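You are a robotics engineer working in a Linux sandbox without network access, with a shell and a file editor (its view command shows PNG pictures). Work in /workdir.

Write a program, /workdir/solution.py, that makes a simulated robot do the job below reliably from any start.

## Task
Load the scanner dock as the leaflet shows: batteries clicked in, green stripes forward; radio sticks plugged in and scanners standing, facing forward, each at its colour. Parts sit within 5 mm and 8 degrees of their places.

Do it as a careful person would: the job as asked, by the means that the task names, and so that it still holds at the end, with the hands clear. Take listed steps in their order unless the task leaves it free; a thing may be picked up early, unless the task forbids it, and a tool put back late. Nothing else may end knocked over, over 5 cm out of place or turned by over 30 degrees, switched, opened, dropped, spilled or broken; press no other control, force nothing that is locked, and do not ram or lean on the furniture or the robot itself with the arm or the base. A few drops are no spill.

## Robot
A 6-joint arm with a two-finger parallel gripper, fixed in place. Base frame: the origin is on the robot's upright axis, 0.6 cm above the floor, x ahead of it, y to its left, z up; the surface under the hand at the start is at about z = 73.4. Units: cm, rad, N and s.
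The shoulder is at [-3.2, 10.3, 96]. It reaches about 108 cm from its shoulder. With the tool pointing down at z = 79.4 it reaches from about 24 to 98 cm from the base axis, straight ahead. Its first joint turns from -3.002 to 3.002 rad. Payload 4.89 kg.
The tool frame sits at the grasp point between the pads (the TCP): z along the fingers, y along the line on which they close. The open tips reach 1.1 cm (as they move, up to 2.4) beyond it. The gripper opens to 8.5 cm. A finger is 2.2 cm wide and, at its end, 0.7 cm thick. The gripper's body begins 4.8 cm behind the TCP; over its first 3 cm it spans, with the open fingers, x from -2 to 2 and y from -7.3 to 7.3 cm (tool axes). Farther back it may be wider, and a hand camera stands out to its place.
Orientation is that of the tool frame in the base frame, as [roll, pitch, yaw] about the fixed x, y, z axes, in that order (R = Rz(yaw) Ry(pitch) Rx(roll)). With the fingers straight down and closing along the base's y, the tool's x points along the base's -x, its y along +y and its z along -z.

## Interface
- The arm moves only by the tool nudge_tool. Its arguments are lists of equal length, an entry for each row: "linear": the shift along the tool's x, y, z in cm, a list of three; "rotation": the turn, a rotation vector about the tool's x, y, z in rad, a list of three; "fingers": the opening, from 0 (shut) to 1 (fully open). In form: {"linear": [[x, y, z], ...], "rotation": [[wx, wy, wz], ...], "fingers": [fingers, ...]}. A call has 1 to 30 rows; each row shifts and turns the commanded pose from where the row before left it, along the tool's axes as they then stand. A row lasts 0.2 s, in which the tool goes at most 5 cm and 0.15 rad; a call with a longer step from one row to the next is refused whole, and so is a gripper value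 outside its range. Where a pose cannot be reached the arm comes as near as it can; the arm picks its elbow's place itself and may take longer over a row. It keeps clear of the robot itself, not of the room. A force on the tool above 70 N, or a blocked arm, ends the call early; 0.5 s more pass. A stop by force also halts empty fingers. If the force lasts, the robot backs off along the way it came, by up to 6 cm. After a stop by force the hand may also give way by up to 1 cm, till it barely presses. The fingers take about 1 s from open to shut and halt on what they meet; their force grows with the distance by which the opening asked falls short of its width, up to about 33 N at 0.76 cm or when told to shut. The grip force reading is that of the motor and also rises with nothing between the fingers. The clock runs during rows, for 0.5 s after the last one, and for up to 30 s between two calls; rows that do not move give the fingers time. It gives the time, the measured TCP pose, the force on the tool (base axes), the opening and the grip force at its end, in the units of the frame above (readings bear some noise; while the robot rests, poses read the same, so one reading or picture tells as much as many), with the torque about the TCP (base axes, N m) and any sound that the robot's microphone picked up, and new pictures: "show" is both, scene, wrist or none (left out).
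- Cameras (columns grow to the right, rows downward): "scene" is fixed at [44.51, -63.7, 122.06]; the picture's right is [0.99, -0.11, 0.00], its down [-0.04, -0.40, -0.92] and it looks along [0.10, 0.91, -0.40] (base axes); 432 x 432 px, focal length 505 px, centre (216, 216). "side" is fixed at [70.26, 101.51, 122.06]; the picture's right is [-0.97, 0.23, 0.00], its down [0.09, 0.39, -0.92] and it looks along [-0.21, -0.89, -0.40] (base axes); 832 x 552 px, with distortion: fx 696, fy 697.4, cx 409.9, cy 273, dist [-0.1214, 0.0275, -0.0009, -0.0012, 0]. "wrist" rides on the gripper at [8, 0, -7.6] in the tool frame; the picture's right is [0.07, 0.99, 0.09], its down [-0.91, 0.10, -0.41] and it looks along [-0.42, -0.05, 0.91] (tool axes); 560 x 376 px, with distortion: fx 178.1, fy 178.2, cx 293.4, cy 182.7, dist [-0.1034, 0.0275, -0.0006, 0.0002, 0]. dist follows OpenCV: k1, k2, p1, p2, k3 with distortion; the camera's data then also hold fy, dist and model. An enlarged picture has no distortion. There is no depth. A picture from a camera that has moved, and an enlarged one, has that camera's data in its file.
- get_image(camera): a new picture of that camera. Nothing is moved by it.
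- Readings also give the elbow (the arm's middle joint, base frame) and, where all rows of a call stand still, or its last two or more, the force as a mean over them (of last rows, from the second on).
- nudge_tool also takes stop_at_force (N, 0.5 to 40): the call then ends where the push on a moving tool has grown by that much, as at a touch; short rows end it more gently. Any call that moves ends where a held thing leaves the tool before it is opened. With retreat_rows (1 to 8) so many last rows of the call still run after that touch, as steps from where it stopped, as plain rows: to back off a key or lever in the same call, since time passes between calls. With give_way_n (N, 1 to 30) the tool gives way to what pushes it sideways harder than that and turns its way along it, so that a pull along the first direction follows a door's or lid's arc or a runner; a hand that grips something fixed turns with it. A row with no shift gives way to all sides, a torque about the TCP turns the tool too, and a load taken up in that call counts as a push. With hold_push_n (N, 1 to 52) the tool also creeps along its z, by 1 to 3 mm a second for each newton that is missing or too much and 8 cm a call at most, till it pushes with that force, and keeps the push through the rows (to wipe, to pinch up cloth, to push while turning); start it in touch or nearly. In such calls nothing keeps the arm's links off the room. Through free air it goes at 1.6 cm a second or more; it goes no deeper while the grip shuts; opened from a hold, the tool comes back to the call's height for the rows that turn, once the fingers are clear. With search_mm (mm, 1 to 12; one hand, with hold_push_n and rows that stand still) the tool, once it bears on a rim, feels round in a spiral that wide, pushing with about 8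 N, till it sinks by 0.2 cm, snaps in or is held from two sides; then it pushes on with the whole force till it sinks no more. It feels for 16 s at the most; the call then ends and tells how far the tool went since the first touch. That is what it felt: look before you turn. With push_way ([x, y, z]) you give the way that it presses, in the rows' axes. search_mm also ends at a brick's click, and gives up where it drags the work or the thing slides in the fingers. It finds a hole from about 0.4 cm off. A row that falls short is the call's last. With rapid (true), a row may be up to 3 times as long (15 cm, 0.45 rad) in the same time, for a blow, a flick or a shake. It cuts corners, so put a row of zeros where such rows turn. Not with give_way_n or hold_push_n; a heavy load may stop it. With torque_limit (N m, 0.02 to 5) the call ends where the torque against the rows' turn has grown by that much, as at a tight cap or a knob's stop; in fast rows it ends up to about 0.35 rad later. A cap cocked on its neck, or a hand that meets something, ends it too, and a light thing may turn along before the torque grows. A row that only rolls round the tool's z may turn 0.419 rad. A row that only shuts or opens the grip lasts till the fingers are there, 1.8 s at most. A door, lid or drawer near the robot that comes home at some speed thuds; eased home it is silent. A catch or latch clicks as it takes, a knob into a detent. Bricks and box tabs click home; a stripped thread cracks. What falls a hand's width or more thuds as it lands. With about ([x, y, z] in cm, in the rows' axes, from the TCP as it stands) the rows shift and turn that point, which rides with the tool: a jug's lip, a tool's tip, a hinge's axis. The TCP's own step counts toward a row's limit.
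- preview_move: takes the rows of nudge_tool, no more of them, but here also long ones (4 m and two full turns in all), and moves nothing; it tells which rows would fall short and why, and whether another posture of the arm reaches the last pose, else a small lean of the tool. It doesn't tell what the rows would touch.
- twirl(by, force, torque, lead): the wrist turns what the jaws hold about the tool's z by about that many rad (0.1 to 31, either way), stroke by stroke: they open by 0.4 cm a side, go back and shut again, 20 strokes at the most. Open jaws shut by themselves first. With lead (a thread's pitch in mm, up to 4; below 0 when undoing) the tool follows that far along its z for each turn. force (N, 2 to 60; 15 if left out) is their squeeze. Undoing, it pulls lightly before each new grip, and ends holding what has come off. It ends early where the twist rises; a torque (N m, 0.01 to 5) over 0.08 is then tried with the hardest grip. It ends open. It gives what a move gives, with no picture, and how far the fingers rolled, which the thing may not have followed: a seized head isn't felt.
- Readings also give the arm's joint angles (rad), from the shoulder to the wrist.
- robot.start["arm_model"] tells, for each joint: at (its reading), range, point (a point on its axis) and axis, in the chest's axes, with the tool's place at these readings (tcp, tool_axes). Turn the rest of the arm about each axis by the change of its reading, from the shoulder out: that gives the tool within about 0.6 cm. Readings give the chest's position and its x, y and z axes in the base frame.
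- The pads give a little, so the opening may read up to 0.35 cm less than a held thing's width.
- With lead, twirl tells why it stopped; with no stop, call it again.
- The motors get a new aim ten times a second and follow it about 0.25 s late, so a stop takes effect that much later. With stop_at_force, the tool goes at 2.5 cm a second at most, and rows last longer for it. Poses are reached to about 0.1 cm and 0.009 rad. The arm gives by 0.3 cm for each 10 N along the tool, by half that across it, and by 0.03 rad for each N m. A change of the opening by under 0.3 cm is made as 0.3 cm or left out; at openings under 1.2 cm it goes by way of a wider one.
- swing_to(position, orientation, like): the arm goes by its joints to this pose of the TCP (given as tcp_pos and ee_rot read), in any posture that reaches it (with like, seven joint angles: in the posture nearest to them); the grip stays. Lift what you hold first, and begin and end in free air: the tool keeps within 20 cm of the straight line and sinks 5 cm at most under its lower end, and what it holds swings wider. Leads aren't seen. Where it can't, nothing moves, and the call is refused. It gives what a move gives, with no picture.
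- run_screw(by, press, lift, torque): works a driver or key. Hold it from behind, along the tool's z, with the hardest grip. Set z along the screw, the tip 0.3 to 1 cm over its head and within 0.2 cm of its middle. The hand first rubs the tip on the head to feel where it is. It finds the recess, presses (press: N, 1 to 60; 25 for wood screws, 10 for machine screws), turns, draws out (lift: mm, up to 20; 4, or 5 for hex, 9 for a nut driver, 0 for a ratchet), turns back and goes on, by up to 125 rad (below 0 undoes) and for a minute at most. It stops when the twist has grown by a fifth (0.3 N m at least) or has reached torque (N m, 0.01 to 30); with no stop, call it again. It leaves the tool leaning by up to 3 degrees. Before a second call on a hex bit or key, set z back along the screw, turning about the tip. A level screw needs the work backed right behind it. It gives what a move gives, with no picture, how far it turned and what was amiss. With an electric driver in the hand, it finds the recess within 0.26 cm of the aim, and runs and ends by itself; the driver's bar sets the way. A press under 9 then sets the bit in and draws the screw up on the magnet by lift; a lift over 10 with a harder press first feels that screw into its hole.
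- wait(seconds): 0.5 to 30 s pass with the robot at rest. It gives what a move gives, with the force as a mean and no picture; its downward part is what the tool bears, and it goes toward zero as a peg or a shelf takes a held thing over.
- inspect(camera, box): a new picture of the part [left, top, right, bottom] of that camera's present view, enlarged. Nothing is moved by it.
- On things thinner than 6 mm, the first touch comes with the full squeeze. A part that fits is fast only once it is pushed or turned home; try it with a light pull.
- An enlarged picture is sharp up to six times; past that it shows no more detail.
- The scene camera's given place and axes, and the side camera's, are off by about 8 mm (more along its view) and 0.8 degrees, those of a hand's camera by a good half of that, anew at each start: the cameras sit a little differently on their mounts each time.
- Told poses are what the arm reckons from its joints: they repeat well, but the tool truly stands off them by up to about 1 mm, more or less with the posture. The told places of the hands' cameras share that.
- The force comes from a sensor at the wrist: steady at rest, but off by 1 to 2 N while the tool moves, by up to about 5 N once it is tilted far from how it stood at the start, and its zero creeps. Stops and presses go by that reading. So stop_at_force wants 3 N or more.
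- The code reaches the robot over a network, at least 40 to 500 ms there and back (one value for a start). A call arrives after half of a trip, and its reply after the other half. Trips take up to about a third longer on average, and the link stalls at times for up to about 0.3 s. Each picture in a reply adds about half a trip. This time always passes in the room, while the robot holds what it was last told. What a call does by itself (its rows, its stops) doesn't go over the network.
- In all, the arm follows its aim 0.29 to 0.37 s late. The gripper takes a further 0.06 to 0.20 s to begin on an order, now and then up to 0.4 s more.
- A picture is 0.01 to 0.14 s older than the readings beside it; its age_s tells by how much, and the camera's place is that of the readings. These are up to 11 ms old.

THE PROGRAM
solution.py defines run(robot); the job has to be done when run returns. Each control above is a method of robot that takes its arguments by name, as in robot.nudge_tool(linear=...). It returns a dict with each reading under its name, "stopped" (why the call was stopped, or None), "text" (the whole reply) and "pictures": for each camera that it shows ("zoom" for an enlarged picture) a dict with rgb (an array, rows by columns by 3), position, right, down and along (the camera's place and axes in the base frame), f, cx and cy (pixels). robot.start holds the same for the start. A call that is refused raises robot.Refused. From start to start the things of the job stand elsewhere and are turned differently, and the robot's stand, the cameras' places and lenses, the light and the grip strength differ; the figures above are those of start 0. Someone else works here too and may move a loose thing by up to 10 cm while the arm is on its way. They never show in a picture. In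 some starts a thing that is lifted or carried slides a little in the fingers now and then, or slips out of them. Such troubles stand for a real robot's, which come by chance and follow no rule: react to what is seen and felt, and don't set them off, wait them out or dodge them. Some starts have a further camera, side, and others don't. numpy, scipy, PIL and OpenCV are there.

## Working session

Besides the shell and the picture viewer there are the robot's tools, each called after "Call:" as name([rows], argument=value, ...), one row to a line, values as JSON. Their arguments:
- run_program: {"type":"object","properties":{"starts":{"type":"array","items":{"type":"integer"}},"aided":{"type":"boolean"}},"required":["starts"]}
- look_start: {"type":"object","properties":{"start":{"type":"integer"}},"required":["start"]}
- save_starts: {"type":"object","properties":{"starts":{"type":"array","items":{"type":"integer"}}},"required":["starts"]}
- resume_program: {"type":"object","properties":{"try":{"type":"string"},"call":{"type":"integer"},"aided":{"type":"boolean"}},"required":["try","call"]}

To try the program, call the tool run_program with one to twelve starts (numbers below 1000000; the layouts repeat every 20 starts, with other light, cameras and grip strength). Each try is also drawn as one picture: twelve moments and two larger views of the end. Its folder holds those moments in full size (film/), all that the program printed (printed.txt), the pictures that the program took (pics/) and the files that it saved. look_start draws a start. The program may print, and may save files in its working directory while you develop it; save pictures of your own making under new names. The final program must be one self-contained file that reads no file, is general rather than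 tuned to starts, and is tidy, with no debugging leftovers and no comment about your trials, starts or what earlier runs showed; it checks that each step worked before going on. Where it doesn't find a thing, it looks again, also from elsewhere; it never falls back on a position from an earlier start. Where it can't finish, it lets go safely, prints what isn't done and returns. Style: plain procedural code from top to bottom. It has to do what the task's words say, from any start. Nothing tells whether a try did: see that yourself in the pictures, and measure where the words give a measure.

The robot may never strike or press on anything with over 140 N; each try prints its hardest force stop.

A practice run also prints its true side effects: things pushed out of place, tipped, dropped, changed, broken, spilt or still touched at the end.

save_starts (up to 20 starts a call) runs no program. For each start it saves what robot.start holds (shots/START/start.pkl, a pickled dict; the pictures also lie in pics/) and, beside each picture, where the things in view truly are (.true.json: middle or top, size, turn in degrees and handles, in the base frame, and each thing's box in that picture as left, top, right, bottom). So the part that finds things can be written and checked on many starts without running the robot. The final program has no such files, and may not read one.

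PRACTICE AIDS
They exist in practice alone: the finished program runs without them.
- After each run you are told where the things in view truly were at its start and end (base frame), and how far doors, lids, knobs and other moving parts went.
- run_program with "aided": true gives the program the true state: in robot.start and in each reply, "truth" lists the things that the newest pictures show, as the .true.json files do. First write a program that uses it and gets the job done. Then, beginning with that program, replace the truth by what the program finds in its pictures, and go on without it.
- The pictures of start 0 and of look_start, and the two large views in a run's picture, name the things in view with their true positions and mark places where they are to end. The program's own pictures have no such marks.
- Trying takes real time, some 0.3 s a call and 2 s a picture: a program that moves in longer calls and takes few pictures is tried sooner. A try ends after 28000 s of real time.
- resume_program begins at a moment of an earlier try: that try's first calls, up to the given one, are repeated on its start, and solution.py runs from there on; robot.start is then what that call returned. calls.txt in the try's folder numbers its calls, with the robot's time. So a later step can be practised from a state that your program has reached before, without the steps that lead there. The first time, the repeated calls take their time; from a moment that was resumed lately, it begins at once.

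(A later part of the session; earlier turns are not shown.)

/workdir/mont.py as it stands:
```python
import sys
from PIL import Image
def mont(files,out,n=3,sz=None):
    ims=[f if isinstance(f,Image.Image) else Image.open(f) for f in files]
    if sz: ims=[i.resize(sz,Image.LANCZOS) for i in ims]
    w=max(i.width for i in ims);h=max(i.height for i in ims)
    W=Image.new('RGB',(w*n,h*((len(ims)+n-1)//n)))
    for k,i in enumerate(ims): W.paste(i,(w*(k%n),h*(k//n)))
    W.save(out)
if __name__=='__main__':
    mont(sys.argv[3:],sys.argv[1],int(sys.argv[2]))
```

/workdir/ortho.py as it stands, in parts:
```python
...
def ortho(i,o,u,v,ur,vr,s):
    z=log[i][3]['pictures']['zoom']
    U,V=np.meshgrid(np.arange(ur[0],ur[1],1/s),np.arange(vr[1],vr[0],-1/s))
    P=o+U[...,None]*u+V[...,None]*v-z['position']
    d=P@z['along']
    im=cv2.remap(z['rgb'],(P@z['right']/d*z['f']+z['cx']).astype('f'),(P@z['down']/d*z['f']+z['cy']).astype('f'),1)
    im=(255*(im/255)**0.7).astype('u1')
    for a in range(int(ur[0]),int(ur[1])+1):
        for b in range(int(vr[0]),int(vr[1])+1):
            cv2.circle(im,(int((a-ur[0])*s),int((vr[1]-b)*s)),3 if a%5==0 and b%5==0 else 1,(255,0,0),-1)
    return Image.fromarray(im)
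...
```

View /workdir/pics/m1.png

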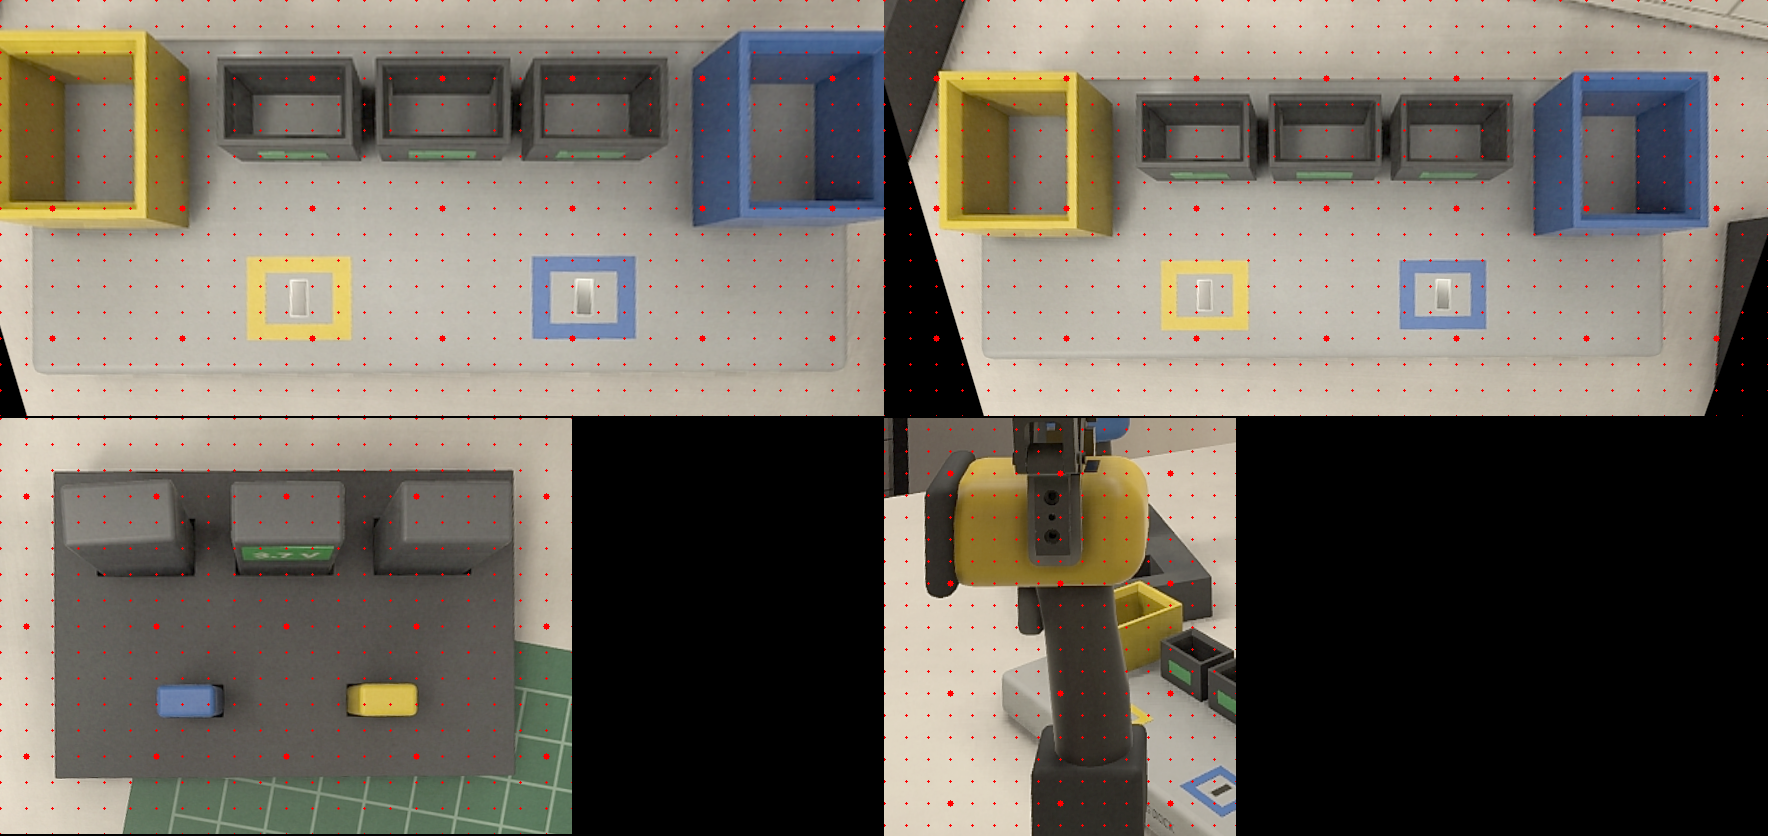

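```bash
cd /workdir; cat > geo.py <<'EOF'
import pickle,numpy as np,cv2
from scipy.spatial.transform import Rotation as Rot
from PIL import Image
from mont import mont
def rz(a): return Rot.from_rotvec([0,0,a]).as_matrix()
NS=8
TS=(np.arange(NS)+0.5)/NS*1.7-0.85
EDG=[(a,(a+1)%3,(a+2)%3,s,t) for a in range(3) for s in(-1,1) for t in(-1,1)]
E=np.eye(3)
ET=np.repeat([E[a] for a,b,c,s,t in EDG],NS,0); E1=np.repeat([E[b]*s for a,b,c,s,t in EDG],NS,0); E2=np.repeat([E[c]*t for a,b,c,s,t in EDG],NS,0)
EP=ET*np.tile(TS,12)[:,None]+E1+E2
def outline(prims,eye):
    out=[]
    for kind,c,size,r in prims:
        c=np.array(c,float);h=np.array(size)/2
        if kind=='hide': continue
        if kind=='flat':
            n=np.array(r,float); k=((E1+E2)@n>0.5)
            P=c+EP[k]*h; v=eye-P; out.append((P,ET[k],v@n/np.linalg.norm(v,axis=1)>0.2))
        else:
            P=c+EP*(h-r); v=eye-P; a=(v*E1).sum(1); b=(v*E2).sum(1)
            f1=a>r; f2=b>r; d=np.hypot(a,b)
            th=np.arctan2(b,a)+np.where(f1,1,-1)*np.arccos(np.clip(r/d,-1,1))
            ok=f1^f2
            if r==0: ok=f1|f2
            out.append((P+r*(np.cos(th)[:,None]*E1+np.sin(th)[:,None]*E2),ET,ok))
    return [np.concatenate(x) for x in zip(*out)]
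def hidden(P,eye,prims):
    hid=np.zeros(len(P),bool); d=eye-P; d=d/np.linalg.norm(d,axis=1)[:,None]+1e-9
    for kind,c,size,r in prims:
        if kind=='flat': continue
        h=np.array(size)/2-0.02-0.45*r
        t1=(c-h-P)/d;t2=(c+h-P)/d
        tn=np.minimum(t1,t2).max(1);tf=np.maximum(t1,t2).min(1)
        hid|=(tf>np.maximum(tn,0))
    return hid
def cam(z,e):
    Rc=np.stack([z['right'],z['down'],z['along']],1)
    return z['position']+Rc@e[:3],Rc@Rot.from_rotvec(e[3:6]).as_matrix()
def proj(z,c,Rc,P,fs=1,dc=(0,0)):
    q=(P-c)@Rc
    return q[:,:2]/q[:,2:]*z['f']*fs+[z['cx']+dc[0],z['cy']+dc[1]]
def search(z,u,n,L):
    if 'img' not in z: z['img']=cv2.GaussianBlur(z['rgb'].astype('f'),(0,0),0.8)
    s=np.arange(-L-2,L+2.01,0.5); t=np.stack([-n[:,1],n[:,0]],1)
    pr=0
    for k in(-2,-1,0,1,2):
        g=(u+k*t)[:,None]+s[None,:,None]*n[:,None]
        pr=pr+cv2.remap(z['img'],g[...,0].astype('f'),g[...,1].astype('f'),1,borderMode=1)/5
    g=np.linalg.norm(pr[:,4:]-pr[:,:-4],axis=2); s=s[2:-2]
    pk=(g[:,1:-1]>=g[:,:-2])&(g[:,1:-1]>g[:,2:])
    sc=pk*np.sqrt(g[:,1:-1])*np.exp(-(s[1:-1]/L)**2)
    i=sc.argmax(1)+1; j=np.arange(len(u)); a,b,c=g[j,i-1],g[j,i],g[j,i+1]
    return s[i]+0.25*(a-c)/np.minimum(a-2*b+c,-1e-6),(b>7)&(sc.max(1)>0)
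def fit(par,free,model,items,Ls=(12,8,5,3,3,2),draw=None):
    """model(par,item)-> prims, R, t, camera error"""
    def pts(par,it):
        prims,R,t,e=model(par,it); z=it[3]['pictures']['zoom']; c,Rc=cam(z,e); eye=R.T@(c-t)
        P,T,ok=outline(prims,eye); return P,T,ok,eye,prims,(lambda X:proj(z,c,Rc,X@R.T+t,par.get('fs',1),(par.get('dcx',0),par.get('dcy',0)))),z
    for L in Ls:
        obs=[]
        for it in items:
            P,T,ok,eye,prims,pj,z=pts(par,it); u=pj(P); d=pj(P+0.01*T)-u; d/=np.linalg.norm(d,axis=1)[:,None]; n=np.stack([d[:,1],-d[:,0]],1)
            H,W=z['rgb'].shape[:2]
            ok=ok&~hidden(P,eye,prims)&(u.min(1)>4)&(u[:,0]<W-5)&(u[:,1]<H-5)
            s,g=search(z,u,n,L); z['vis']=ok; ok=ok&g; obs.append((ok,(u+s[:,None]*n)[ok],n[ok]))
        def res(p): 
            o=[]
            for it,(ok,m,n) in zip(items,obs):
                a=pts(p,it); o.append(((a[5](a[0][ok])-m)*n).sum(1))
            return np.concatenate(o)
        r0=res(par); J=np.stack([(res({**par,k:par[k]+1e-4})-r0)/1e-4 for k in free],1); x=np.zeros(len(free))
        for _ in range(10):
            w=1/(1+((r0+J@x)/(L/5))**2); x=-np.linalg.solve(J.T@(J*w[:,None])+np.eye(len(free))*20,J.T@(w*r0))
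        for k,d in zip(free,x): par[k]+=d
    r=res(par); print('n',len(r),'med',np.median(abs(r)),{k:round(float(par[k]),4 if abs(par[k])<0.1 else 3) for k in free})
    if draw:
        ims=[]
        for i in draw:
            P,T,ok,eye,prims,pj,z=pts(par,items[i]); im=(255*(z['rgb']/255)**0.7).astype('u1')
            for p in pj(P)[z['vis']]: cv2.circle(im,(int(round(p[0])),int(round(p[1]))),1,(255,0,0),-1)
            ims.append(Image.fromarray(im))
        mont(ims,'/workdir/pics/m1.png',3)
    return par
EOF
cat > fitdock.py <<'EOF'
from geo import *
st,log=pickle.load(open('runs/004_start3/log.pkl','rb'))
UP=(0,0,1);FR=(0,-1,0)
def dock(p,it):
    m=[('box',(0,0,-p['ph']/2),(p['pw'],p['pd'],p['ph']),p['pr'])]
    for s in(-1,1):
        m+=[('flat',(s*p['px'],p['py'],p['pz']),(p['ow'],p['od'],0),UP),('flat',(s*p['px'],p['py'],p['pz']),(p['iw'],p['id'],0),UP),('flat',(s*p['px'],p['py'],p['pz']),(p['hw'],p['hd'],0),UP),
            ('box',(s*p['cx'],p['cy'],p['ch']/2),(p['cw'],p['cd'],p['ch']),0),('flat',(s*p['cx'],p['cy'],p['ch']),(p['ciw'],p['cid'],0),UP)]
    for s in(-1,0,1):
        m+=[('box',(s*p['sx'],p['sy'],p['sh']/2),(p['sw'],p['sd'],p['sh']),0),('flat',(s*p['sx'],p['sy'],p['sh']),(p['siw'],p['sid'],0),UP),
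            ('flat',(s*p['sx'],p['sy']-p['sd']/2-0.02,p['gz']),(p['gw'],0,p['gh']),FR)]
    return m,rz(p['yaw']),np.array([p['x'],p['y'],p['z']]),np.array([p['e%d'%i] for i in range(6)])
if __name__=='__main__':
    par=dict(x=69.3,y=12.9,z=77.2,yaw=np.radians(-78),ph=2.8,pw=32,pd=13.2,pr=0.5,px=5.55,py=-3.4,pz=0.02,ow=4,od=3.2,iw=2.6,id=2,hw=.6,hd=1.35,cx=12.4,cy=2.4,ch=3.8,cw=5.2,cd=6,ciw=4.5,cid=5.3,sx=5.6,sy=3.4,sh=2.4,sw=4.8,sd=3.2,siw=4.2,sid=2.6,gz=1.2,gw=2.4,gh=1,fs=1,dcx=0,dcy=0,**{'e%d'%i:0 for i in range(6)})
    items=log[:21]; base=['x','y','z','yaw']+['e%d'%i for i in range(6)]
    fit(par,base,dock,items,(16,12,8,5))
    free=[k for k in par if k not in('fs','dcx','dcy')]
    fit(par,free,dock,items,(6,5,4,3,2,2))
    fit(par,free+['fs','dcx','dcy'],dock,items,(2,2,2),draw=[1,8,16])
    pickle.dump(par,open('dockpar.pkl','wb'))
EOF
python3 fitdock.py
```

```text
n 9900 med 0.9698575602014297 {'x': 69.107, 'y': 12.875, 'z': 77.504, 'yaw': -1.366, 'e0': 0.119, 'e1': -0.165, 'e2': -0.47, 'e3': -0.0043, 'e4': -0.0088, 'e5': 0.0049}
n 10096 med 0.2507192325156757 {'x': 69.299, 'y': 12.913, 'z': 77.549, 'yaw': -1.358, 'ph': 3.031, 'pw': 32.099, 'pd': 13.244, 'pr': 0.611, 'px': 5.501, 'py': -3.599, 'pz': 0.0205, 'ow': 4.008, 'od': 3.206, 'iw': 2.589, 'id': 1.992, 'hw': 0.558, 'hd': 1.317, 'cx': 12.41, 'cy': 2.196, 'ch': 3.368, 'cw': 5.35, 'cd': 6.144, 'ciw': 4.752, 'cid': 5.552, 'sx': 5.404, 'sy': 3.195, 'sh': 2.571, 'sw': 4.594, 'sd': 3.02, 'siw': 4.13, 'sid': 2.531, 'gz': 1.17, 'gw': 2.421, 'gh': 0.866, 'e0': 0.0929, 'e1': -0.067, 'e2': -0.348, 'e3': -0.0009, 'e4': -0.0063, 'e5': -0.0028}
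n 10095 med 0.21881001617947968 {'x': 69.301, 'y': 12.915, 'z': 77.547, 'yaw': -1.358, 'ph': 3.005, 'pw': 32.047, 'pd': 13.219, 'pr': 0.582, 'px': 5.497, 'py': -3.599, 'pz': 0.0244, 'ow': 4.005, 'od': 3.203, 'iw': 2.587, 'id': 1.992, 'hw': 0.558, 'hd': 1.316, 'cx': 12.401, 'cy': 2.192, 'ch': 3.367, 'cw': 5.345, 'cd': 6.141, 'ciw': 4.75, 'cid': 5.551, 'sx': 5.4, 'sy': 3.191, 'sh': 2.568, 'sw': 4.589, 'sd': 3.02, 'siw': 4.129, 'sid': 2.53, 'gz': 1.172, 'gw': 2.419, 'gh': 0.867, 'e0': 0.0802, 'e1': -0.0871, 'e2': -0.347, 'e3': -0.0005, 'e4': -0.0063, 'e5': -0.003, 'fs': 1.001, 'dcx': -0.32, 'dcy': -0.634}
```

View /workdir/pics/m1.png

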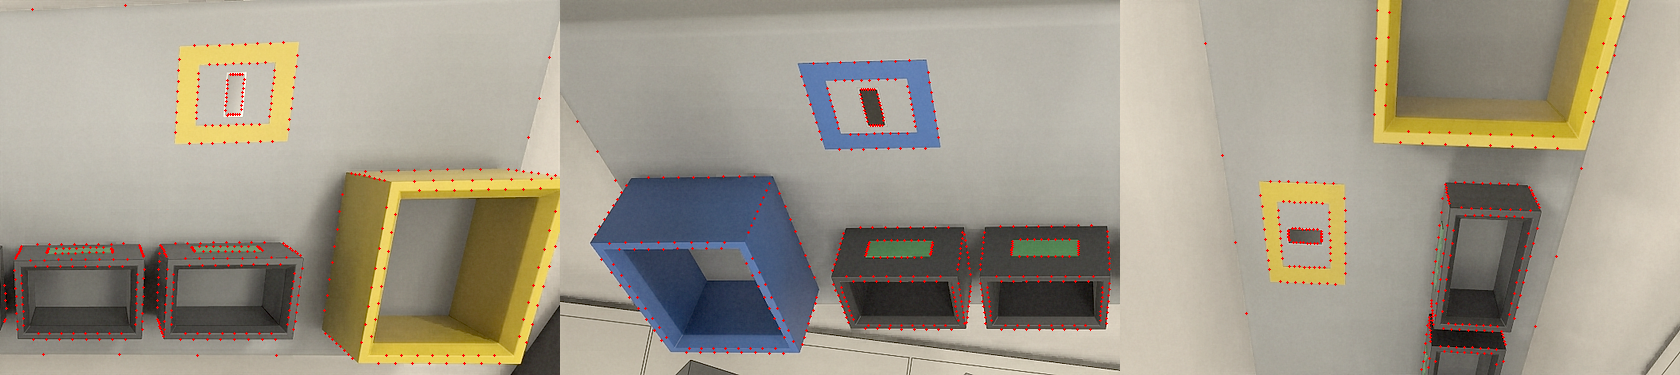

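```bash
cd /workdir; cat > fitrest.py <<'EOF'
from geo import *
st,log=pickle.load(open('runs/004_start3/log.pkl','rb'))
dp=pickle.load(open('dockpar.pkl','rb')); e=np.array([dp['e%d'%i] for i in range(6)]); C={k:dp[k] for k in('fs','dcx','dcy')}
UP=(0,0,1);FR=(0,-1,0);BK=(0,1,0)
def P(p): return rz(p['yaw']),np.array([p['x'],p['y'],p['z']]),e
def tray(p,it):
    m=[('box',(0,0,-p['h']/2),(p['w'],p['d'],p['h']),0)]
    for s in(-1,1): m+=[('box',(s*p['sx'],p['sy'],p['sz']),(2,1.1,4),0.2)]
    for s in(-1,0,1): m+=[('box' if s>=0 else 'hide',(s*p['bx'],p['by'],p['bz']),(3.6,2,6.6),0.2)]
    return (m,*P(p))
par=dict(x=69.2,y=-17.8,z=77,yaw=np.radians(-83),w=18,d=12,h=2.6,sx=3.5,sy=-3,sz=0.9,bx=5.4,by=3,bz=1.3); fr=list(par); par.update(C)
fit(par,fr,tray,[l for l in log if l[0]=='tray'])
def stick(p,it):
    m=[('box',(0,0,-2),(p['w'],p['d'],4),p['r']),('hide',(0,0,-4.4),(9,9,3),0)]
    for s in(-1,1):
        for k in(-1,0,1): m+=[('flat',(0,s*p['ry'],p['rz']+k*p['rp']),(p['rw'],0,p['rh']),(0,s,0))]
    return (m,*P(p))
par=dict(x=65.8,y=-14.7,z=79.85,yaw=np.radians(-83),w=2,d=1.1,r=0.2,ry=.56,rz=-0.85,rp=0.25,rw=1.6,rh=0.1); fr=list(par); par.update(C)
fit(par,fr,stick,[l for l in log if l[0]=='stick'],(8,5,4,3,3,2,2),draw=[2]); a=Image.open('pics/m1.png').crop((0,0,560,375))
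def batt(p,it):
    m=[('box',(0,0,-3.3),(p['w'],p['d'],6.6),p['r']),('hide',(0,0,-6.1),(19,19,3),0),('flat',(0,-p['gy'],p['gz']),(p['gw'],0,p['gh']),FR)]
    for s in(-1,1): m+=[('hide',(s*5.4,0,-3.3),(3.8,2.3,6.8),0)]
    return (m,*P(p))
par=dict(x=72.2,y=-17.4,z=81.55,yaw=np.radians(-83),w=3.6,d=2,r=0.2,gy=1.01,gz=-1.5,gw=3.2,gh=2); fr=list(par); par.update(C)
fit(par,fr,batt,[l for l in log if l[0]=='batt'],draw=[2]); b=Image.open('pics/m1.png').crop((0,0,560,375))
def scan(p,it):
    m=[('box',(0,0,-p['h']/2),(p['w'],p['d'],p['h']),p['r']),('box',(0,p['by'],p['bz']),(p['bw'],p['bd'],p['bh']),p['br']),
       ('flat',(0,p['wy'],p['wz']),(p['ww'],0,p['wh']),FR),('flat',(0,p['ly'],p['lz']),(p['lw'],p['ld'],0),UP)]
    return (m,*P(p))
par=dict(x=72.6,y=38.56,z=90.8,yaw=np.radians(-97),w=5.4,d=8.6,h=5,r=1.2,by=-4.3,bz=-2.5,bw=5.6,bd=1.2,bh=5.2,br=0.5,wy=-4.95,wz=-2.5,ww=4,wh=2.8,ly=2.4,lz=0.03,lw=1.6,ld=0.7); fr=[k for k in par if k!='d']; par.update(C)
fit(par,fr,scan,[l for l in log if l[0]=='scan'],(16,12,10,8,6,5,4,3,3,2,2),draw=[3]); c=Image.open('pics/m1.png').crop((0,0,560,375))
def hold(p,it):
    m=[('box',(0,0,-p['h']/2),(p['w'],p['d'],p['h']),0)]
    for s in(-1,1): m+=[('flat',(s*p['sx'],p['sy'],0),(p['sw'],p['sd'],0),UP),('hide',(s*4.8,-2,11.5),(5.8,9.6,5.4),0.5),('hide',(s*4.8,-.5,5),(3.2,4.4,10),0)]
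    return (m,*P(p))
par=dict(x=74.9,y=43.1,z=77.8,yaw=np.radians(-97),w=18,d=12,h=3.4,sx=4.8,sy=0,sw=4.3,sd=5); fr=list(par); par.update(C)
fit(par,fr,hold,[l for l in log if l[0]=='scanh'])
mont([a,b,c],'pics/m1.png',3)
EOF
python3 fitrest.py
```

```text
n 887 med 0.2283118658189957 {'x': 69.189, 'y': -17.796, 'z': 76.948, 'yaw': -1.443, 'w': 17.943, 'd': 11.948, 'h': 2.525, 'sx': 3.497, 'sy': -2.995, 'sz': 0.908, 'bx': 5.402, 'by': 3.004, 'bz': 1.294}
n 365 med 0.16990750096947535 {'x': 65.775, 'y': -14.711, 'z': 79.899, 'yaw': -1.442, 'w': 2.012, 'd': 1.122, 'r': 0.257, 'ry': 0.569, 'rz': -0.87, 'rp': 0.299, 'rw': 1.605, 'rh': 0.145}
n 243 med 0.19074969427062954 {'x': 72.162, 'y': -17.415, 'z': 81.573, 'yaw': -1.442, 'w': 3.603, 'd': 2.028, 'r': 0.237, 'gy': 1.007, 'gz': -1.344, 'gw': 3.013, 'gh': 1.749}
n 887 med 0.2519228324263828 {'x': 72.647, 'y': 38.519, 'z': 90.723, 'yaw': -1.694, 'w': 5.389, 'h': 4.582, 'r': 1.489, 'by': -4.271, 'bz': -2.267, 'bw': 5.584, 'bd': 1.383, 'bh': 4.78, 'br': 0.595, 'wy': -4.988, 'wz': -2.25, 'ww': 3.991, 'wh': 2.408, 'ly': 2.214, 'lz': 0.0529, 'lw': 1.59, 'ld': 0.0}
n 375 med 0.2136618269145388 {'x': 74.951, 'y': 43.053, 'z': 77.748, 'yaw': -1.695, 'w': 17.956, 'd': 11.949, 'h': 3.33, 'sx': 4.787, 'sy': 0.0087, 'sw': 4.271, 'sd': 5.105}
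```

View /workdir/pics/m1.png

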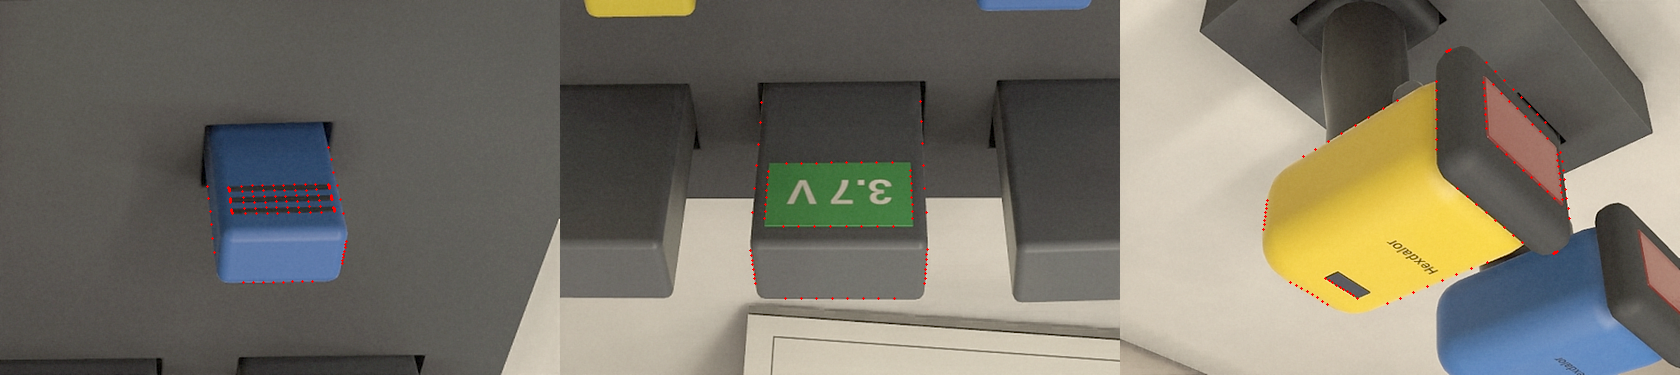

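```bash
cd /workdir; cat > fitheld.py <<'EOF'
from geo import *
st,log=pickle.load(open('runs/004_start3/log.pkl','rb'))
st,log3=pickle.load(open('runs/003_start3/log.pkl','rb'))
dp=pickle.load(open('dockpar.pkl','rb')); e=np.array([dp['e%d'%i] for i in range(6)]); C={k:dp[k] for k in('fs','dcx','dcy')}
UP=(0,0,1);FR=(0,-1,0);BK=(0,1,0)
def head(p):
    return [('box',(0,p['hy'],p['hz']),(5.4,p['hd'],p['hh']),p['r']),('box',(0,-6,13.5),(5.6,1.4,4.8),0.6),('flat',(0,-6.72,13.5),(4,0,2.4),FR),('flat',(0,p['ly'],p['lz']),(1.6,p['ld'],0),UP)]
def scan(p,it): return head(p),rz(p['yaw']),np.array([p['x'],p['y'],p['z']]),e
par=dict(x=74.36,y=38.3,z=74.96,yaw=-1.694,hy=-1.9,hz=13.48,hh=4.6,r=1.5,ly=0.8,lz=15.8,ld=0.6); fr=list(par); par.update(C,hd=9)
fit(par,fr,scan,[l for l in log if l[0]=='scan'],(5,4,3,3,2,2))
def held(p,it):
    Rt=Rot.from_euler('xyz',it[2]['ee_rot']).as_matrix()
    R0=np.array([[0,-1,0],[-1,0,0],[0,0,-1.]])@Rot.from_rotvec([p['a'],p['b'],p['c']]).as_matrix()
    return Rt@R0,it[2]['tcp_pos']+Rt@[p['x'],p['y'],p['z']],(e if it[1]=='wrist' else np.array([p['e%d'%i] for i in range(6)]))
def hscan(p,it):
    return (head(p)+[('box',(0,p['fy'],p['fz']),(p['fw'],p['fd'],p['fh']),p['fr']),('hide',(0,-1,15),(9,2.6,5),0),('hide',(0,-.7,7),(3,4.4,8),0)],*held(p,it))
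par.update(x=-1.1,y=0,z=14.9,a=0,b=0,c=0,fy=0,fz=2,fw=4,fd=4.8,fh=4,fr=0.4,**{'e%d'%i:0 for i in range(6)})
its=[l for l in log if l[0]=='hscan']; E6=['e%d'%i for i in range(6)]
fit(par,list('xyzabc'),hscan,[l for l in its if l[1]=='wrist'])
fit(par,E6[3:5],hscan,its,(30,30,20,20,12,8))
fit(par,E6+list('xyzabc')+['fy','fz','fw','fd','fh','fr'],hscan,its,(8,6,5,4,3,3,2,2),draw=[1,2]); a=Image.open('pics/m1.png')
def hst(p,it):
    m=[('box',(0,0,-p['h']/2),(2,1.1,p['h']),.25),('box',(0,0,-p['L']+.7),(p['pw'],p['pd'],1.4),0.05),('hide',(1.6,0,0),(1.2,2.3,3.8),0),('hide',(-1.6,0,0),(1.2,2.3,3.8),0)]
    for s in(-1,1):
        for k in(-1,0,1): m+=[('flat',(0,s*.565,-.87+k*.3),(1.6,0,.13),(0,s,0))]
    return (m,*held(p,it))
its=[l for l in log3[5:] if l[1]!='side']
par.update(x=0.1,y=0,z=0.5,a=0,b=0,c=0,h=4,L=4.9,pw=1.2,pd=.45)
fit(par,list('xyz'),hst,its,(8,5,4))
fit(par,E6+list('xyzabc')+['h','L','pw','pd'],hst,its,(6,5,4,3,3,2,2),draw=[-1]); b=Image.open('pics/m1.png').crop((0,0,432,432))
a.paste(b,(1120,0)); a.save('pics/m1.png')
EOF
python3 fitheld.py
```

```text
n 705 med 0.2746974595440711 {'x': 74.37, 'y': 38.307, 'z': 74.956, 'yaw': -1.695, 'hy': -1.931, 'hz': 13.473, 'hh': 4.601, 'r': 1.517, 'ly': 0.821, 'lz': 15.846, 'ld': 0.696}
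n 160 med 0.3607362545711756 {'x': -1.098, 'y': -0.0894, 'z': 14.894, 'a': 0.002, 'b': -0.0105, 'c': -0.0016}
n 615 med 1.8374405485835132 {'e3': 0.0126, 'e4': -0.0037}
n 606 med 0.2941809245825612 {'e0': 0.136, 'e1': -0.797, 'e2': 1.439, 'e3': -0.0045, 'e4': -0.0083, 'e5': 0.0145, 'x': -1.038, 'y': -0.212, 'z': 15.017, 'a': -0.0052, 'b': -0.0167, 'c': 0.0031, 'fy': -0.0097, 'fz': 1.762, 'fw': 4.037, 'fd': 4.894, 'fh': 3.754, 'fr': 0.651}
n 586 med 1.165114036703585 {'x': 0.0932, 'y': 0.0022, 'z': 0.547}
n 597 med 0.4135069978145286 {'e0': -0.212, 'e1': 0.0423, 'e2': 1.014, 'e3': 0.0112, 'e4': -0.0016, 'e5': 0.0296, 'x': 0.0907, 'y': 0.0179, 'z': 0.554, 'a': -0.0039, 'b': -0.008, 'c': -0.0067, 'h': 4.182, 'L': 4.997, 'pw': 1.21, 'pd': 0.446}Traceback (most recent call last):
  File "/workdir/fitheld.py", line 31, in <module>
    a.paste(b,(1120,0)); a.save('pics/m1.png')
    ~~~~~~~^^^^^^^^^^^^
    self._ensure_mutable()
    ~~~~~~~~~~~~~~~~~~~~^^
    self._copy()
    ~~~~~~~~~~^^
    self.load()
    ~~~~~~~~~^^
    raise _get_oserror(err_code, encoder=False)
OSError: broken data stream when reading image file
```

View /workdir/pics/m1.png

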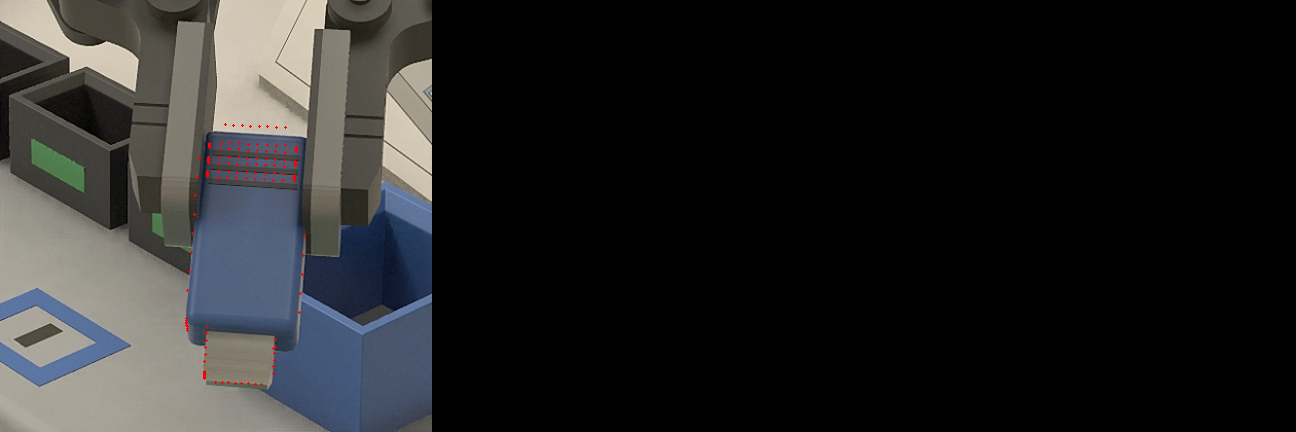

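```bash
cd /workdir; cat > aided1.py <<'EOF'
import numpy as np, pickle
from scipy.spatial.transform import Rotation as Rot
S={}
def wrap(a): return (a+np.pi)%(2*np.pi)-np.pi
def rz(a): return Rot.from_rotvec([0,0,a]).as_matrix()
def pose():
    r=S['r']; return np.array(r['tcp_pos'],float), Rot.from_euler('xyz', r['ee_rot']).as_matrix()
def down(yaw, tilt=0.0):
    return rz(yaw)@np.diag([1,-1,-1.])@Rot.from_rotvec([0,tilt,0]).as_matrix()
def arm(p,R):
    w=p-24.2*R[:,2]-[6,0,96]; q1=np.arctan2(w[1],w[0])-np.arcsin(13.4/np.hypot(w[0],w[1]))
    out=rz(q1)[:,0]; side=rz(q1)[:,1]; a=np.cross(R[:,2],side); a/=np.linalg.norm(a); w=w-10*a
    return np.hypot(w@out,w[2]),np.arctan2(a@R[:,1],-a@R[:,0])
def rows(ps,**kw):
    p0,R0=pose(); lin=[];rot=[]
    for p,R in ps:
        lin.append((R0.T@(p-p0)).tolist()); rot.append(Rot.from_matrix(R0.T@R).as_rotvec().tolist()); p0,R0=p,R
    for i in range(0,len(lin),30):
        r=S['r']=S['robot'].nudge_tool(linear=lin[i:i+30],rotation=rot[i:i+30],fingers=[S['f']]*len(lin[i:i+30]),**kw)
        note(r)
        if r['stopped']: break
    return r
KNOWN=('t:','tcp_pos','ee_rot','ft_force','mean force','wrist_torque','width','grip_force','joint','elbow','chest')
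def note(r):
    x=[l for l in r['text'].split('\n') if not l.startswith(KNOWN)]
    if x or r['stopped']: print('   !',r['t'],r['tcp_pos'],r['ft_force'],r['width'],'|',x,'|',r['stopped'],[k for k in r if k not in S['robot'].start and 'joint' not in k])
def go(p,yaw,tilt=0,step=4,**kw):
    p0,R0=pose(); y0=np.arctan2(R0[0,1],-R0[1,1]); t0=np.arcsin(np.clip(R0[2,0],-1,1))
    n=1
    q=lambda p,y,t: arm(p,down(y,t))[1]
    d=wrap(yaw-y0); ch=q(p,yaw,tilt)-q(p0,y0,t0)
    if abs(ch+d)>np.pi: d-=2*np.pi*np.sign(ch+d)
    n=int(max(1,np.ceil(np.linalg.norm(p-p0)/step),np.ceil(np.hypot(d,tilt-t0)/0.13)))
    return rows([(p0+(p-p0)*k/n,down(y0+d*k/n,t0+(tilt-t0)*k/n)) for k in range(1,n+1)],**kw)
def grip(f,n=2,**kw):
    S['f']=f; r=S['r']=S['robot'].nudge_tool(linear=[[0,0,0]]*n,rotation=[[0,0,0]]*n,fingers=[f]*n,**kw); note(r); return r
def absorb(tr,own=None):
    for t in tr:
        if 'yaw' not in t: continue
        n=t['name']; c=np.array(t['centre'])
        if n=='scanner battery':
            ks=[k for k in S['T'] if k.startswith(n)]
            if len(ks)<3 and all(np.linalg.norm(S['T'][k]['c']-c)>2 for k in ks): n+=str(len(ks))
            else:
                n=min(ks,key=lambda k:np.linalg.norm(S['T'][k]['c']-c))
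                if own in ks and np.linalg.norm(S['T'][n]['c']-c)>1: n=own
        if n in S['T'] and n!=own and (np.linalg.norm(S['T'][n]['c']-c)>0.35): print('   MOVED',S['r']['t'],n,S['T'][n]['c'],S['T'][n]['yaw'],'->',c,t['yaw'],t['tilt'])
        if n not in S['T'] and 'leaf' in n: print(t)
        S['T'][n]=dict(t,c=c,a=np.radians(t['yaw']))
def look(own=None):
    absorb(S['robot'].get_image(camera='wrist')['truth'],own)
def run(robot):
    S.update(robot=robot,r=robot.start,f=1.0,T={}); T=S['T']; absorb(robot.start['truth'])
    tab=T['scanner dock']['foot_top_z'][0]
    sc=sorted(['yellow','blue'],key=lambda c:np.linalg.norm(T[c+' stocktake scanner']['c'][:2]))
    sg={'yellow':-1,'blue':1}
    jobs=[('scanner battery%d'%i,(5.4*(i-1),3.2,3.2),0,6.6,2.6,0.0,0.5) for i in range(3)]+[(c+' radio stick',(5.5*sg[c],-3.6,2.3),np.pi/2,4.9,0.9,0.2,0.4) for c in sg]+[(c+' stocktake scanner',(12.4*sg[c],2.2-2.08,3.2),0,15.9,3.4,-1.2,1.0) for c in sc]
    for name,seat,turn,H,depth,above,op in jobs:
        high=tab+(37 if 'stock' in name else 26)
        def plan():
            t=T[name]; D=T['scanner dock']; tgt=np.r_[D['c'][:2],tab]+rz(D['a'])@seat+[0,0,H/2]
            best=None
            for g in ([-np.pi/2] if 'stock' in name else [0,np.pi]):
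              for sym in ([0,np.pi] if 'stick' in name else [0]):
                for tilt in (0,-.2,-.4,-.6,-.8):
                    a=arm(t['c']+[0,0,H/2+above+5],down(t['a']+g,tilt)); b=arm(tgt+[0,0,H/2+6],down(D['a']+turn+sym+g,tilt))
                    cost=a[1]**2+b[1]**2-tilt*20+100*(a[0]>80)+100*(max(abs(a[1]),abs(b[1]))>3)
                    if best is None or cost<best[0]: best=(cost,t['c']+[0,0,H/2+above],t['a']+g,tilt,tgt,D['a']+turn+sym+g)
            return best[1:]
        g,gy,tilt,tgt,ty=plan(); print(name,'tilt',tilt)
        def over(p,y):
            q=np.r_[p[:2],high]
            while arm(q,down(y,tilt))[0]>80: q[:2]*=0.99
            return q
        S['f']=op; go(over(g,gy),gy,tilt); look()
        g,gy,tilt,tgt,ty=plan(); go(g+[0,0,5],gy,tilt); look()
        g,gy,tilt,tgt,ty=plan(); go(g+[0,0,5],gy,tilt); go(g,gy,tilt,step=1.5); grip(0)
        go(g+[0,0,5],gy,tilt,step=1.5); go(over(g,gy),gy,tilt); go(over(tgt,ty),ty,tilt); 
        D0=T['scanner dock']['a']; look(name)
        D=T['scanner dock']; tgt=np.r_[D['c'][:2],tab]+rz(D['a'])@seat+[0,0,H/2]; ty+=D['a']-D0
        go(tgt+[0,0,H/2+above+depth+2],ty,tilt); look(name)
        p,R=pose(); off=p-T[name]['c']; print('   held',np.round(rz(ty).T@(off-[0,0,H/2+above]),2),T[name]['tilt'],S['r']['width'])
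        if S['r']['width']<0.6: print('   LOST',T[name]); go(over(tgt,ty),ty,tilt); continue
        go(tgt+off+[0,0,depth+0.5],ty,tilt)
        r=go(tgt+off-[0,0,0.3],ty,tilt,stop_at_force=6); print('   touch',np.round(pose()[0]-off-tgt,2),r['ft_force'])
        if 'stock' not in name:
            if pose()[0][2]-off[2]-tgt[2]>depth-0.25: r=grip(0,3,hold_push_n=20,search_mm=4); print('   search',np.round(pose()[0]-off-tgt,2),r['ft_force'])
            for F in (15,25,35):
                r=grip(0,4,hold_push_n=F); print('   push',F,np.round(pose()[0]-off-tgt,2),r['ft_force'])
                if 'click' in r['text']: break
        grip(op); p,R=pose(); go(p+[0,0,5],ty,tilt); look(name); print('   END',np.round(T[name]['c']-tgt,2),T[name]['tilt'])
        go(over(tgt,ty),ty,tilt)
EOF
cp aided1.py solution.py
```

```text
(no output)
```

Call:
run_program(starts=[3], aided=true)

```text
start 3: the program ran to its end; ended at 283 s after 148 calls; force stops 0; side effects: none; picture: runs/005_start3/film.png
truly, at the start (base frame, cm): scanner dock middle [69.3, 12.9, 77.7], turned -78.0 degrees; yellow stocktake scanner middle [72.3, 38.6, 82.9], turned -97.0 degrees; blue stocktake scanner middle [73.5, 48.1, 82.9], turned -97.0 degrees; scanner battery middle [71.5, -12.1, 78.3], turned 101.0 degrees; scanner battery middle [72.2, -17.4, 78.3], turned -83.0 degrees; scanner battery middle [72.9, -22.8, 78.3], turned 97.0 degrees; yellow radio stick middle [66.7, -21.7, 77.4], turned 97.0 degrees; blue radio stick middle [65.8, -14.7, 77.4], turned 97.0 degrees; battery holder middle [69.2, -17.8, 75.7], turned -83.0 degrees
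truly, at the end (base frame, cm): scanner dock middle [69.3, 12.9, 77.7], turned -78.0 degrees; yellow stocktake scanner middle [66.8, 25.0, 85.5], turned -78.0 degrees; blue stocktake scanner middle [72.0, 0.8, 85.5], turned -78.0 degrees; scanner battery middle [71.3, 18.9, 80.9], turned -78.0 degrees; scanner battery middle [72.4, 13.6, 80.9], turned -78.0 degrees; scanner battery middle [73.6, 8.3, 80.9], turned -78.0 degrees; yellow radio stick middle [64.6, 17.5, 79.1], turned -168.0 degrees; blue radio stick middle [67.0, 6.8, 79.1], turned -168.0 degrees; scanner dock leaflet middle [93.1, 1.9, 87.7], turned -89.0 degrees; battery holder middle [69.2, -17.8, 75.7], turned -82.0 degrees
82.32] [-0.8, -0.5, -2.7] 1.07 | ["stopped in row 1: the force on the tool changed by as much as was asked; the commanded pose now lies on the row's line, as far along as the tool got"] | stopped in row 1: the force on the tool changed by as much as was asked; the commanded pose now lies on the row's line, as far along as the tool got ['stopped in row 1']
   touch [-0.02  0.03  0.58] [-0.8, -0.5, -2.7]
   push 15 [0.   0.03 0.44] [-5.1, -0.6, 12.8]
   ! 164.5 [64.67, 17.53, 81.73] [-8.4, -1.0, 24.2] 1.07 | ['heard: snap'] | None ['mean force', 'heard']
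   push 25 [ 0.01  0.04 -0.01] [-8.4, -1.0, 24.2]
   push 35 [ 0.    0.04 -0.01] [-8.0, -1.1, 32.1]
   END [-0.04 -0.03 -0.05] 0
blue radio stick tilt 0
   held [-0.14  0.04 -0.01] 0 1.07
   ! 201.6 [67.11, 6.8, 82.19] [-0.3, -0.3, -3.6] 1.07 | ["stopped in row 1: the force on the tool changed by as much as was asked; the commanded pose now lies on the row's line, as far along as the tool got"] | stopped in row 1: the force on the tool changed by as much as was asked; the commanded pose now lies on the row's line, as far along as the tool got ['stopped in row 1']
   touch [0.04 0.04 0.4 ] [-0.3, -0.3, -3.6]
   ! 203.5 [67.11, 6.84, 81.73] [-4.2, -0.5, 11.4] 1.07 | ['heard: snap'] | None ['mean force', 'heard']
   push 15 [ 0.04  0.08 -0.06] [-4.2, -0.5, 11.4]
   push 25 [ 0.03  0.07 -0.06] [-7.9, -0.3, 25.0]
   push 35 [ 0.02  0.07 -0.06] [-10.2, 0.0, 34.3]
   END [ 0.08  0.03 -0.05] 0
yellow stocktake scanner tilt 0
   held [-0.08  0.02  0.01] 0 5.4
   ! 241.7 [66.89, 25.08, 92.34] [-0.9, 0.5, 1.1] 5.4 | ["stopped in row 2: the force on the tool changed by as much as was asked; the commanded pose now lies on the row's line, as far along as the tool got"] | stopped in row 2: the force on the tool changed by as much as was asked; the commanded pose now lies on the row's line, as far along as the tool got ['stopped in row 2']
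   touch [-0.03  0.03  0.03] [-0.9, 0.5, 1.1]
   END [-0.04 -0.05 -0.05] 0
blue stocktake scanner tilt 0
   held [-0.06  0.04  0.05] 0 5.4
   ! 276.4 [72.08, 0.8, 92.33] [-0.1, -0.2, 0.2] 5.4 | ["stopped in row 2: the force on the tool changed by as much as was asked; the commanded pose now lies on the row's line, as far along as the tool got"] | stopped in row 2: the force on the tool changed by as much as was asked; the commanded pose now lies on the row's line, as far along as the tool got ['stopped in row 2']
   touch [ 0.01  0.03 -0.02] [-0.1, -0.2, 0.2]
   END [ 0.    0.   -0.05] 0
```

```bash
cd /workdir; sed 's/\["stopped in row.*/STOP/' runs/005_start3/printed.txt | head -28 | cut -c1-330
python3 - <<'EOF'
s=open('/workdir/aided1.py').read()
s=s.replace("x,'|',r['stopped'],[k for k in r if k not in S['robot'].start and 'joint' not in k])","[('TOUCH' if 'as much as was asked' in l else l) for l in x])")
s=s.replace("'click' in r['text']","'heard' in r")
s=s.replace("S={}\n","S={}\nimport builtins\ndef print(*a):\n    with open('out.txt','a') as f: builtins.print(*a,file=f)\n")
open('/workdir/aided1.py','w').write(s)
EOF
cp aided1.py solution.py
```

```text
scanner battery0 tilt 0
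{'name': 'scanner dock leaflet', 'centre': [93.1, 1.9, 87.7], 'size': [42.0, 19.3, 26.5], 'yaw': -89.0, 'tilt': 0, 'foot_top_z': [74.4, 100.9]}
   held [ 0.02  0.01 -0.07] 1 1.99
   ! 29.4 [71.26, 18.83, 85.96] [-0.5, -0.7, -1.0] 1.99 | STOP
   touch [-0.06  0.    1.83] [-0.5, -0.7, -1.0]
   push 15 [-0.07  0.03  0.92] [-5.2, 1.0, 9.2]
   ! 33.4 [71.29, 18.85, 84.18] [-5.8, 0.4, 16.0] 1.99 | ['heard: snap'] | None ['mean force', 'heard']
   push 25 [-0.03  0.02  0.05] [-5.8, 0.4, 16.0]
   push 35 [-0.04  0.02  0.05] [-11.7, -0.2, 34.3]
   END [-0.01  0.05  0.  ] 0
scanner battery1 tilt 0
   held [0.06 0.04 0.03] 0 1.99
   ! 72.2 [72.39, 13.61, 85.52] [0.6, -0.2, -5.3] 1.99 | STOP
   touch [ 0.01 -0.01  1.29] [0.6, -0.2, -5.3]
   push 15 [ 0.03 -0.02  0.81] [-3.9, -0.7, 10.5]
   ! 76.3 [72.41, 13.61, 84.21] [-5.3, -0.2, 15.7] 1.99 | ['heard: snap'] | None ['mean force', 'heard']
   push 25 [ 0.03 -0.01 -0.02] [-5.3, -0.2, 15.7]
   push 35 [ 0.03  0.02 -0.03] [-10.9, -0.7, 34.2]
   END [-0.03  0.03  0.  ] 0
scanner battery2 tilt 0
   held [ 0.06 -0.03  0.06] 0 1.99
   ! 117.1 [73.54, 8.27, 84.83] [1.1, -0.4, -5.8] 1.99 | STOP
   touch [0.01 0.06 0.57] [1.1, -0.4, -5.8]
   ! 119.1 [73.54, 8.27, 84.27] [-2.6, 2.6, 7.6] 1.99 | ['heard: snap'] | None ['mean force', 'heard']
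   push 15 [0.01 0.06 0.01] [-2.6, 2.6, 7.6]
   push 25 [0.02 0.07 0.01] [-6.6, 3.4, 25.2]
   push 35 [0.02 0.07 0.  ] [-10.1, 3.2, 35.8]
   END [0.05 0.02 0.  ] 0
```

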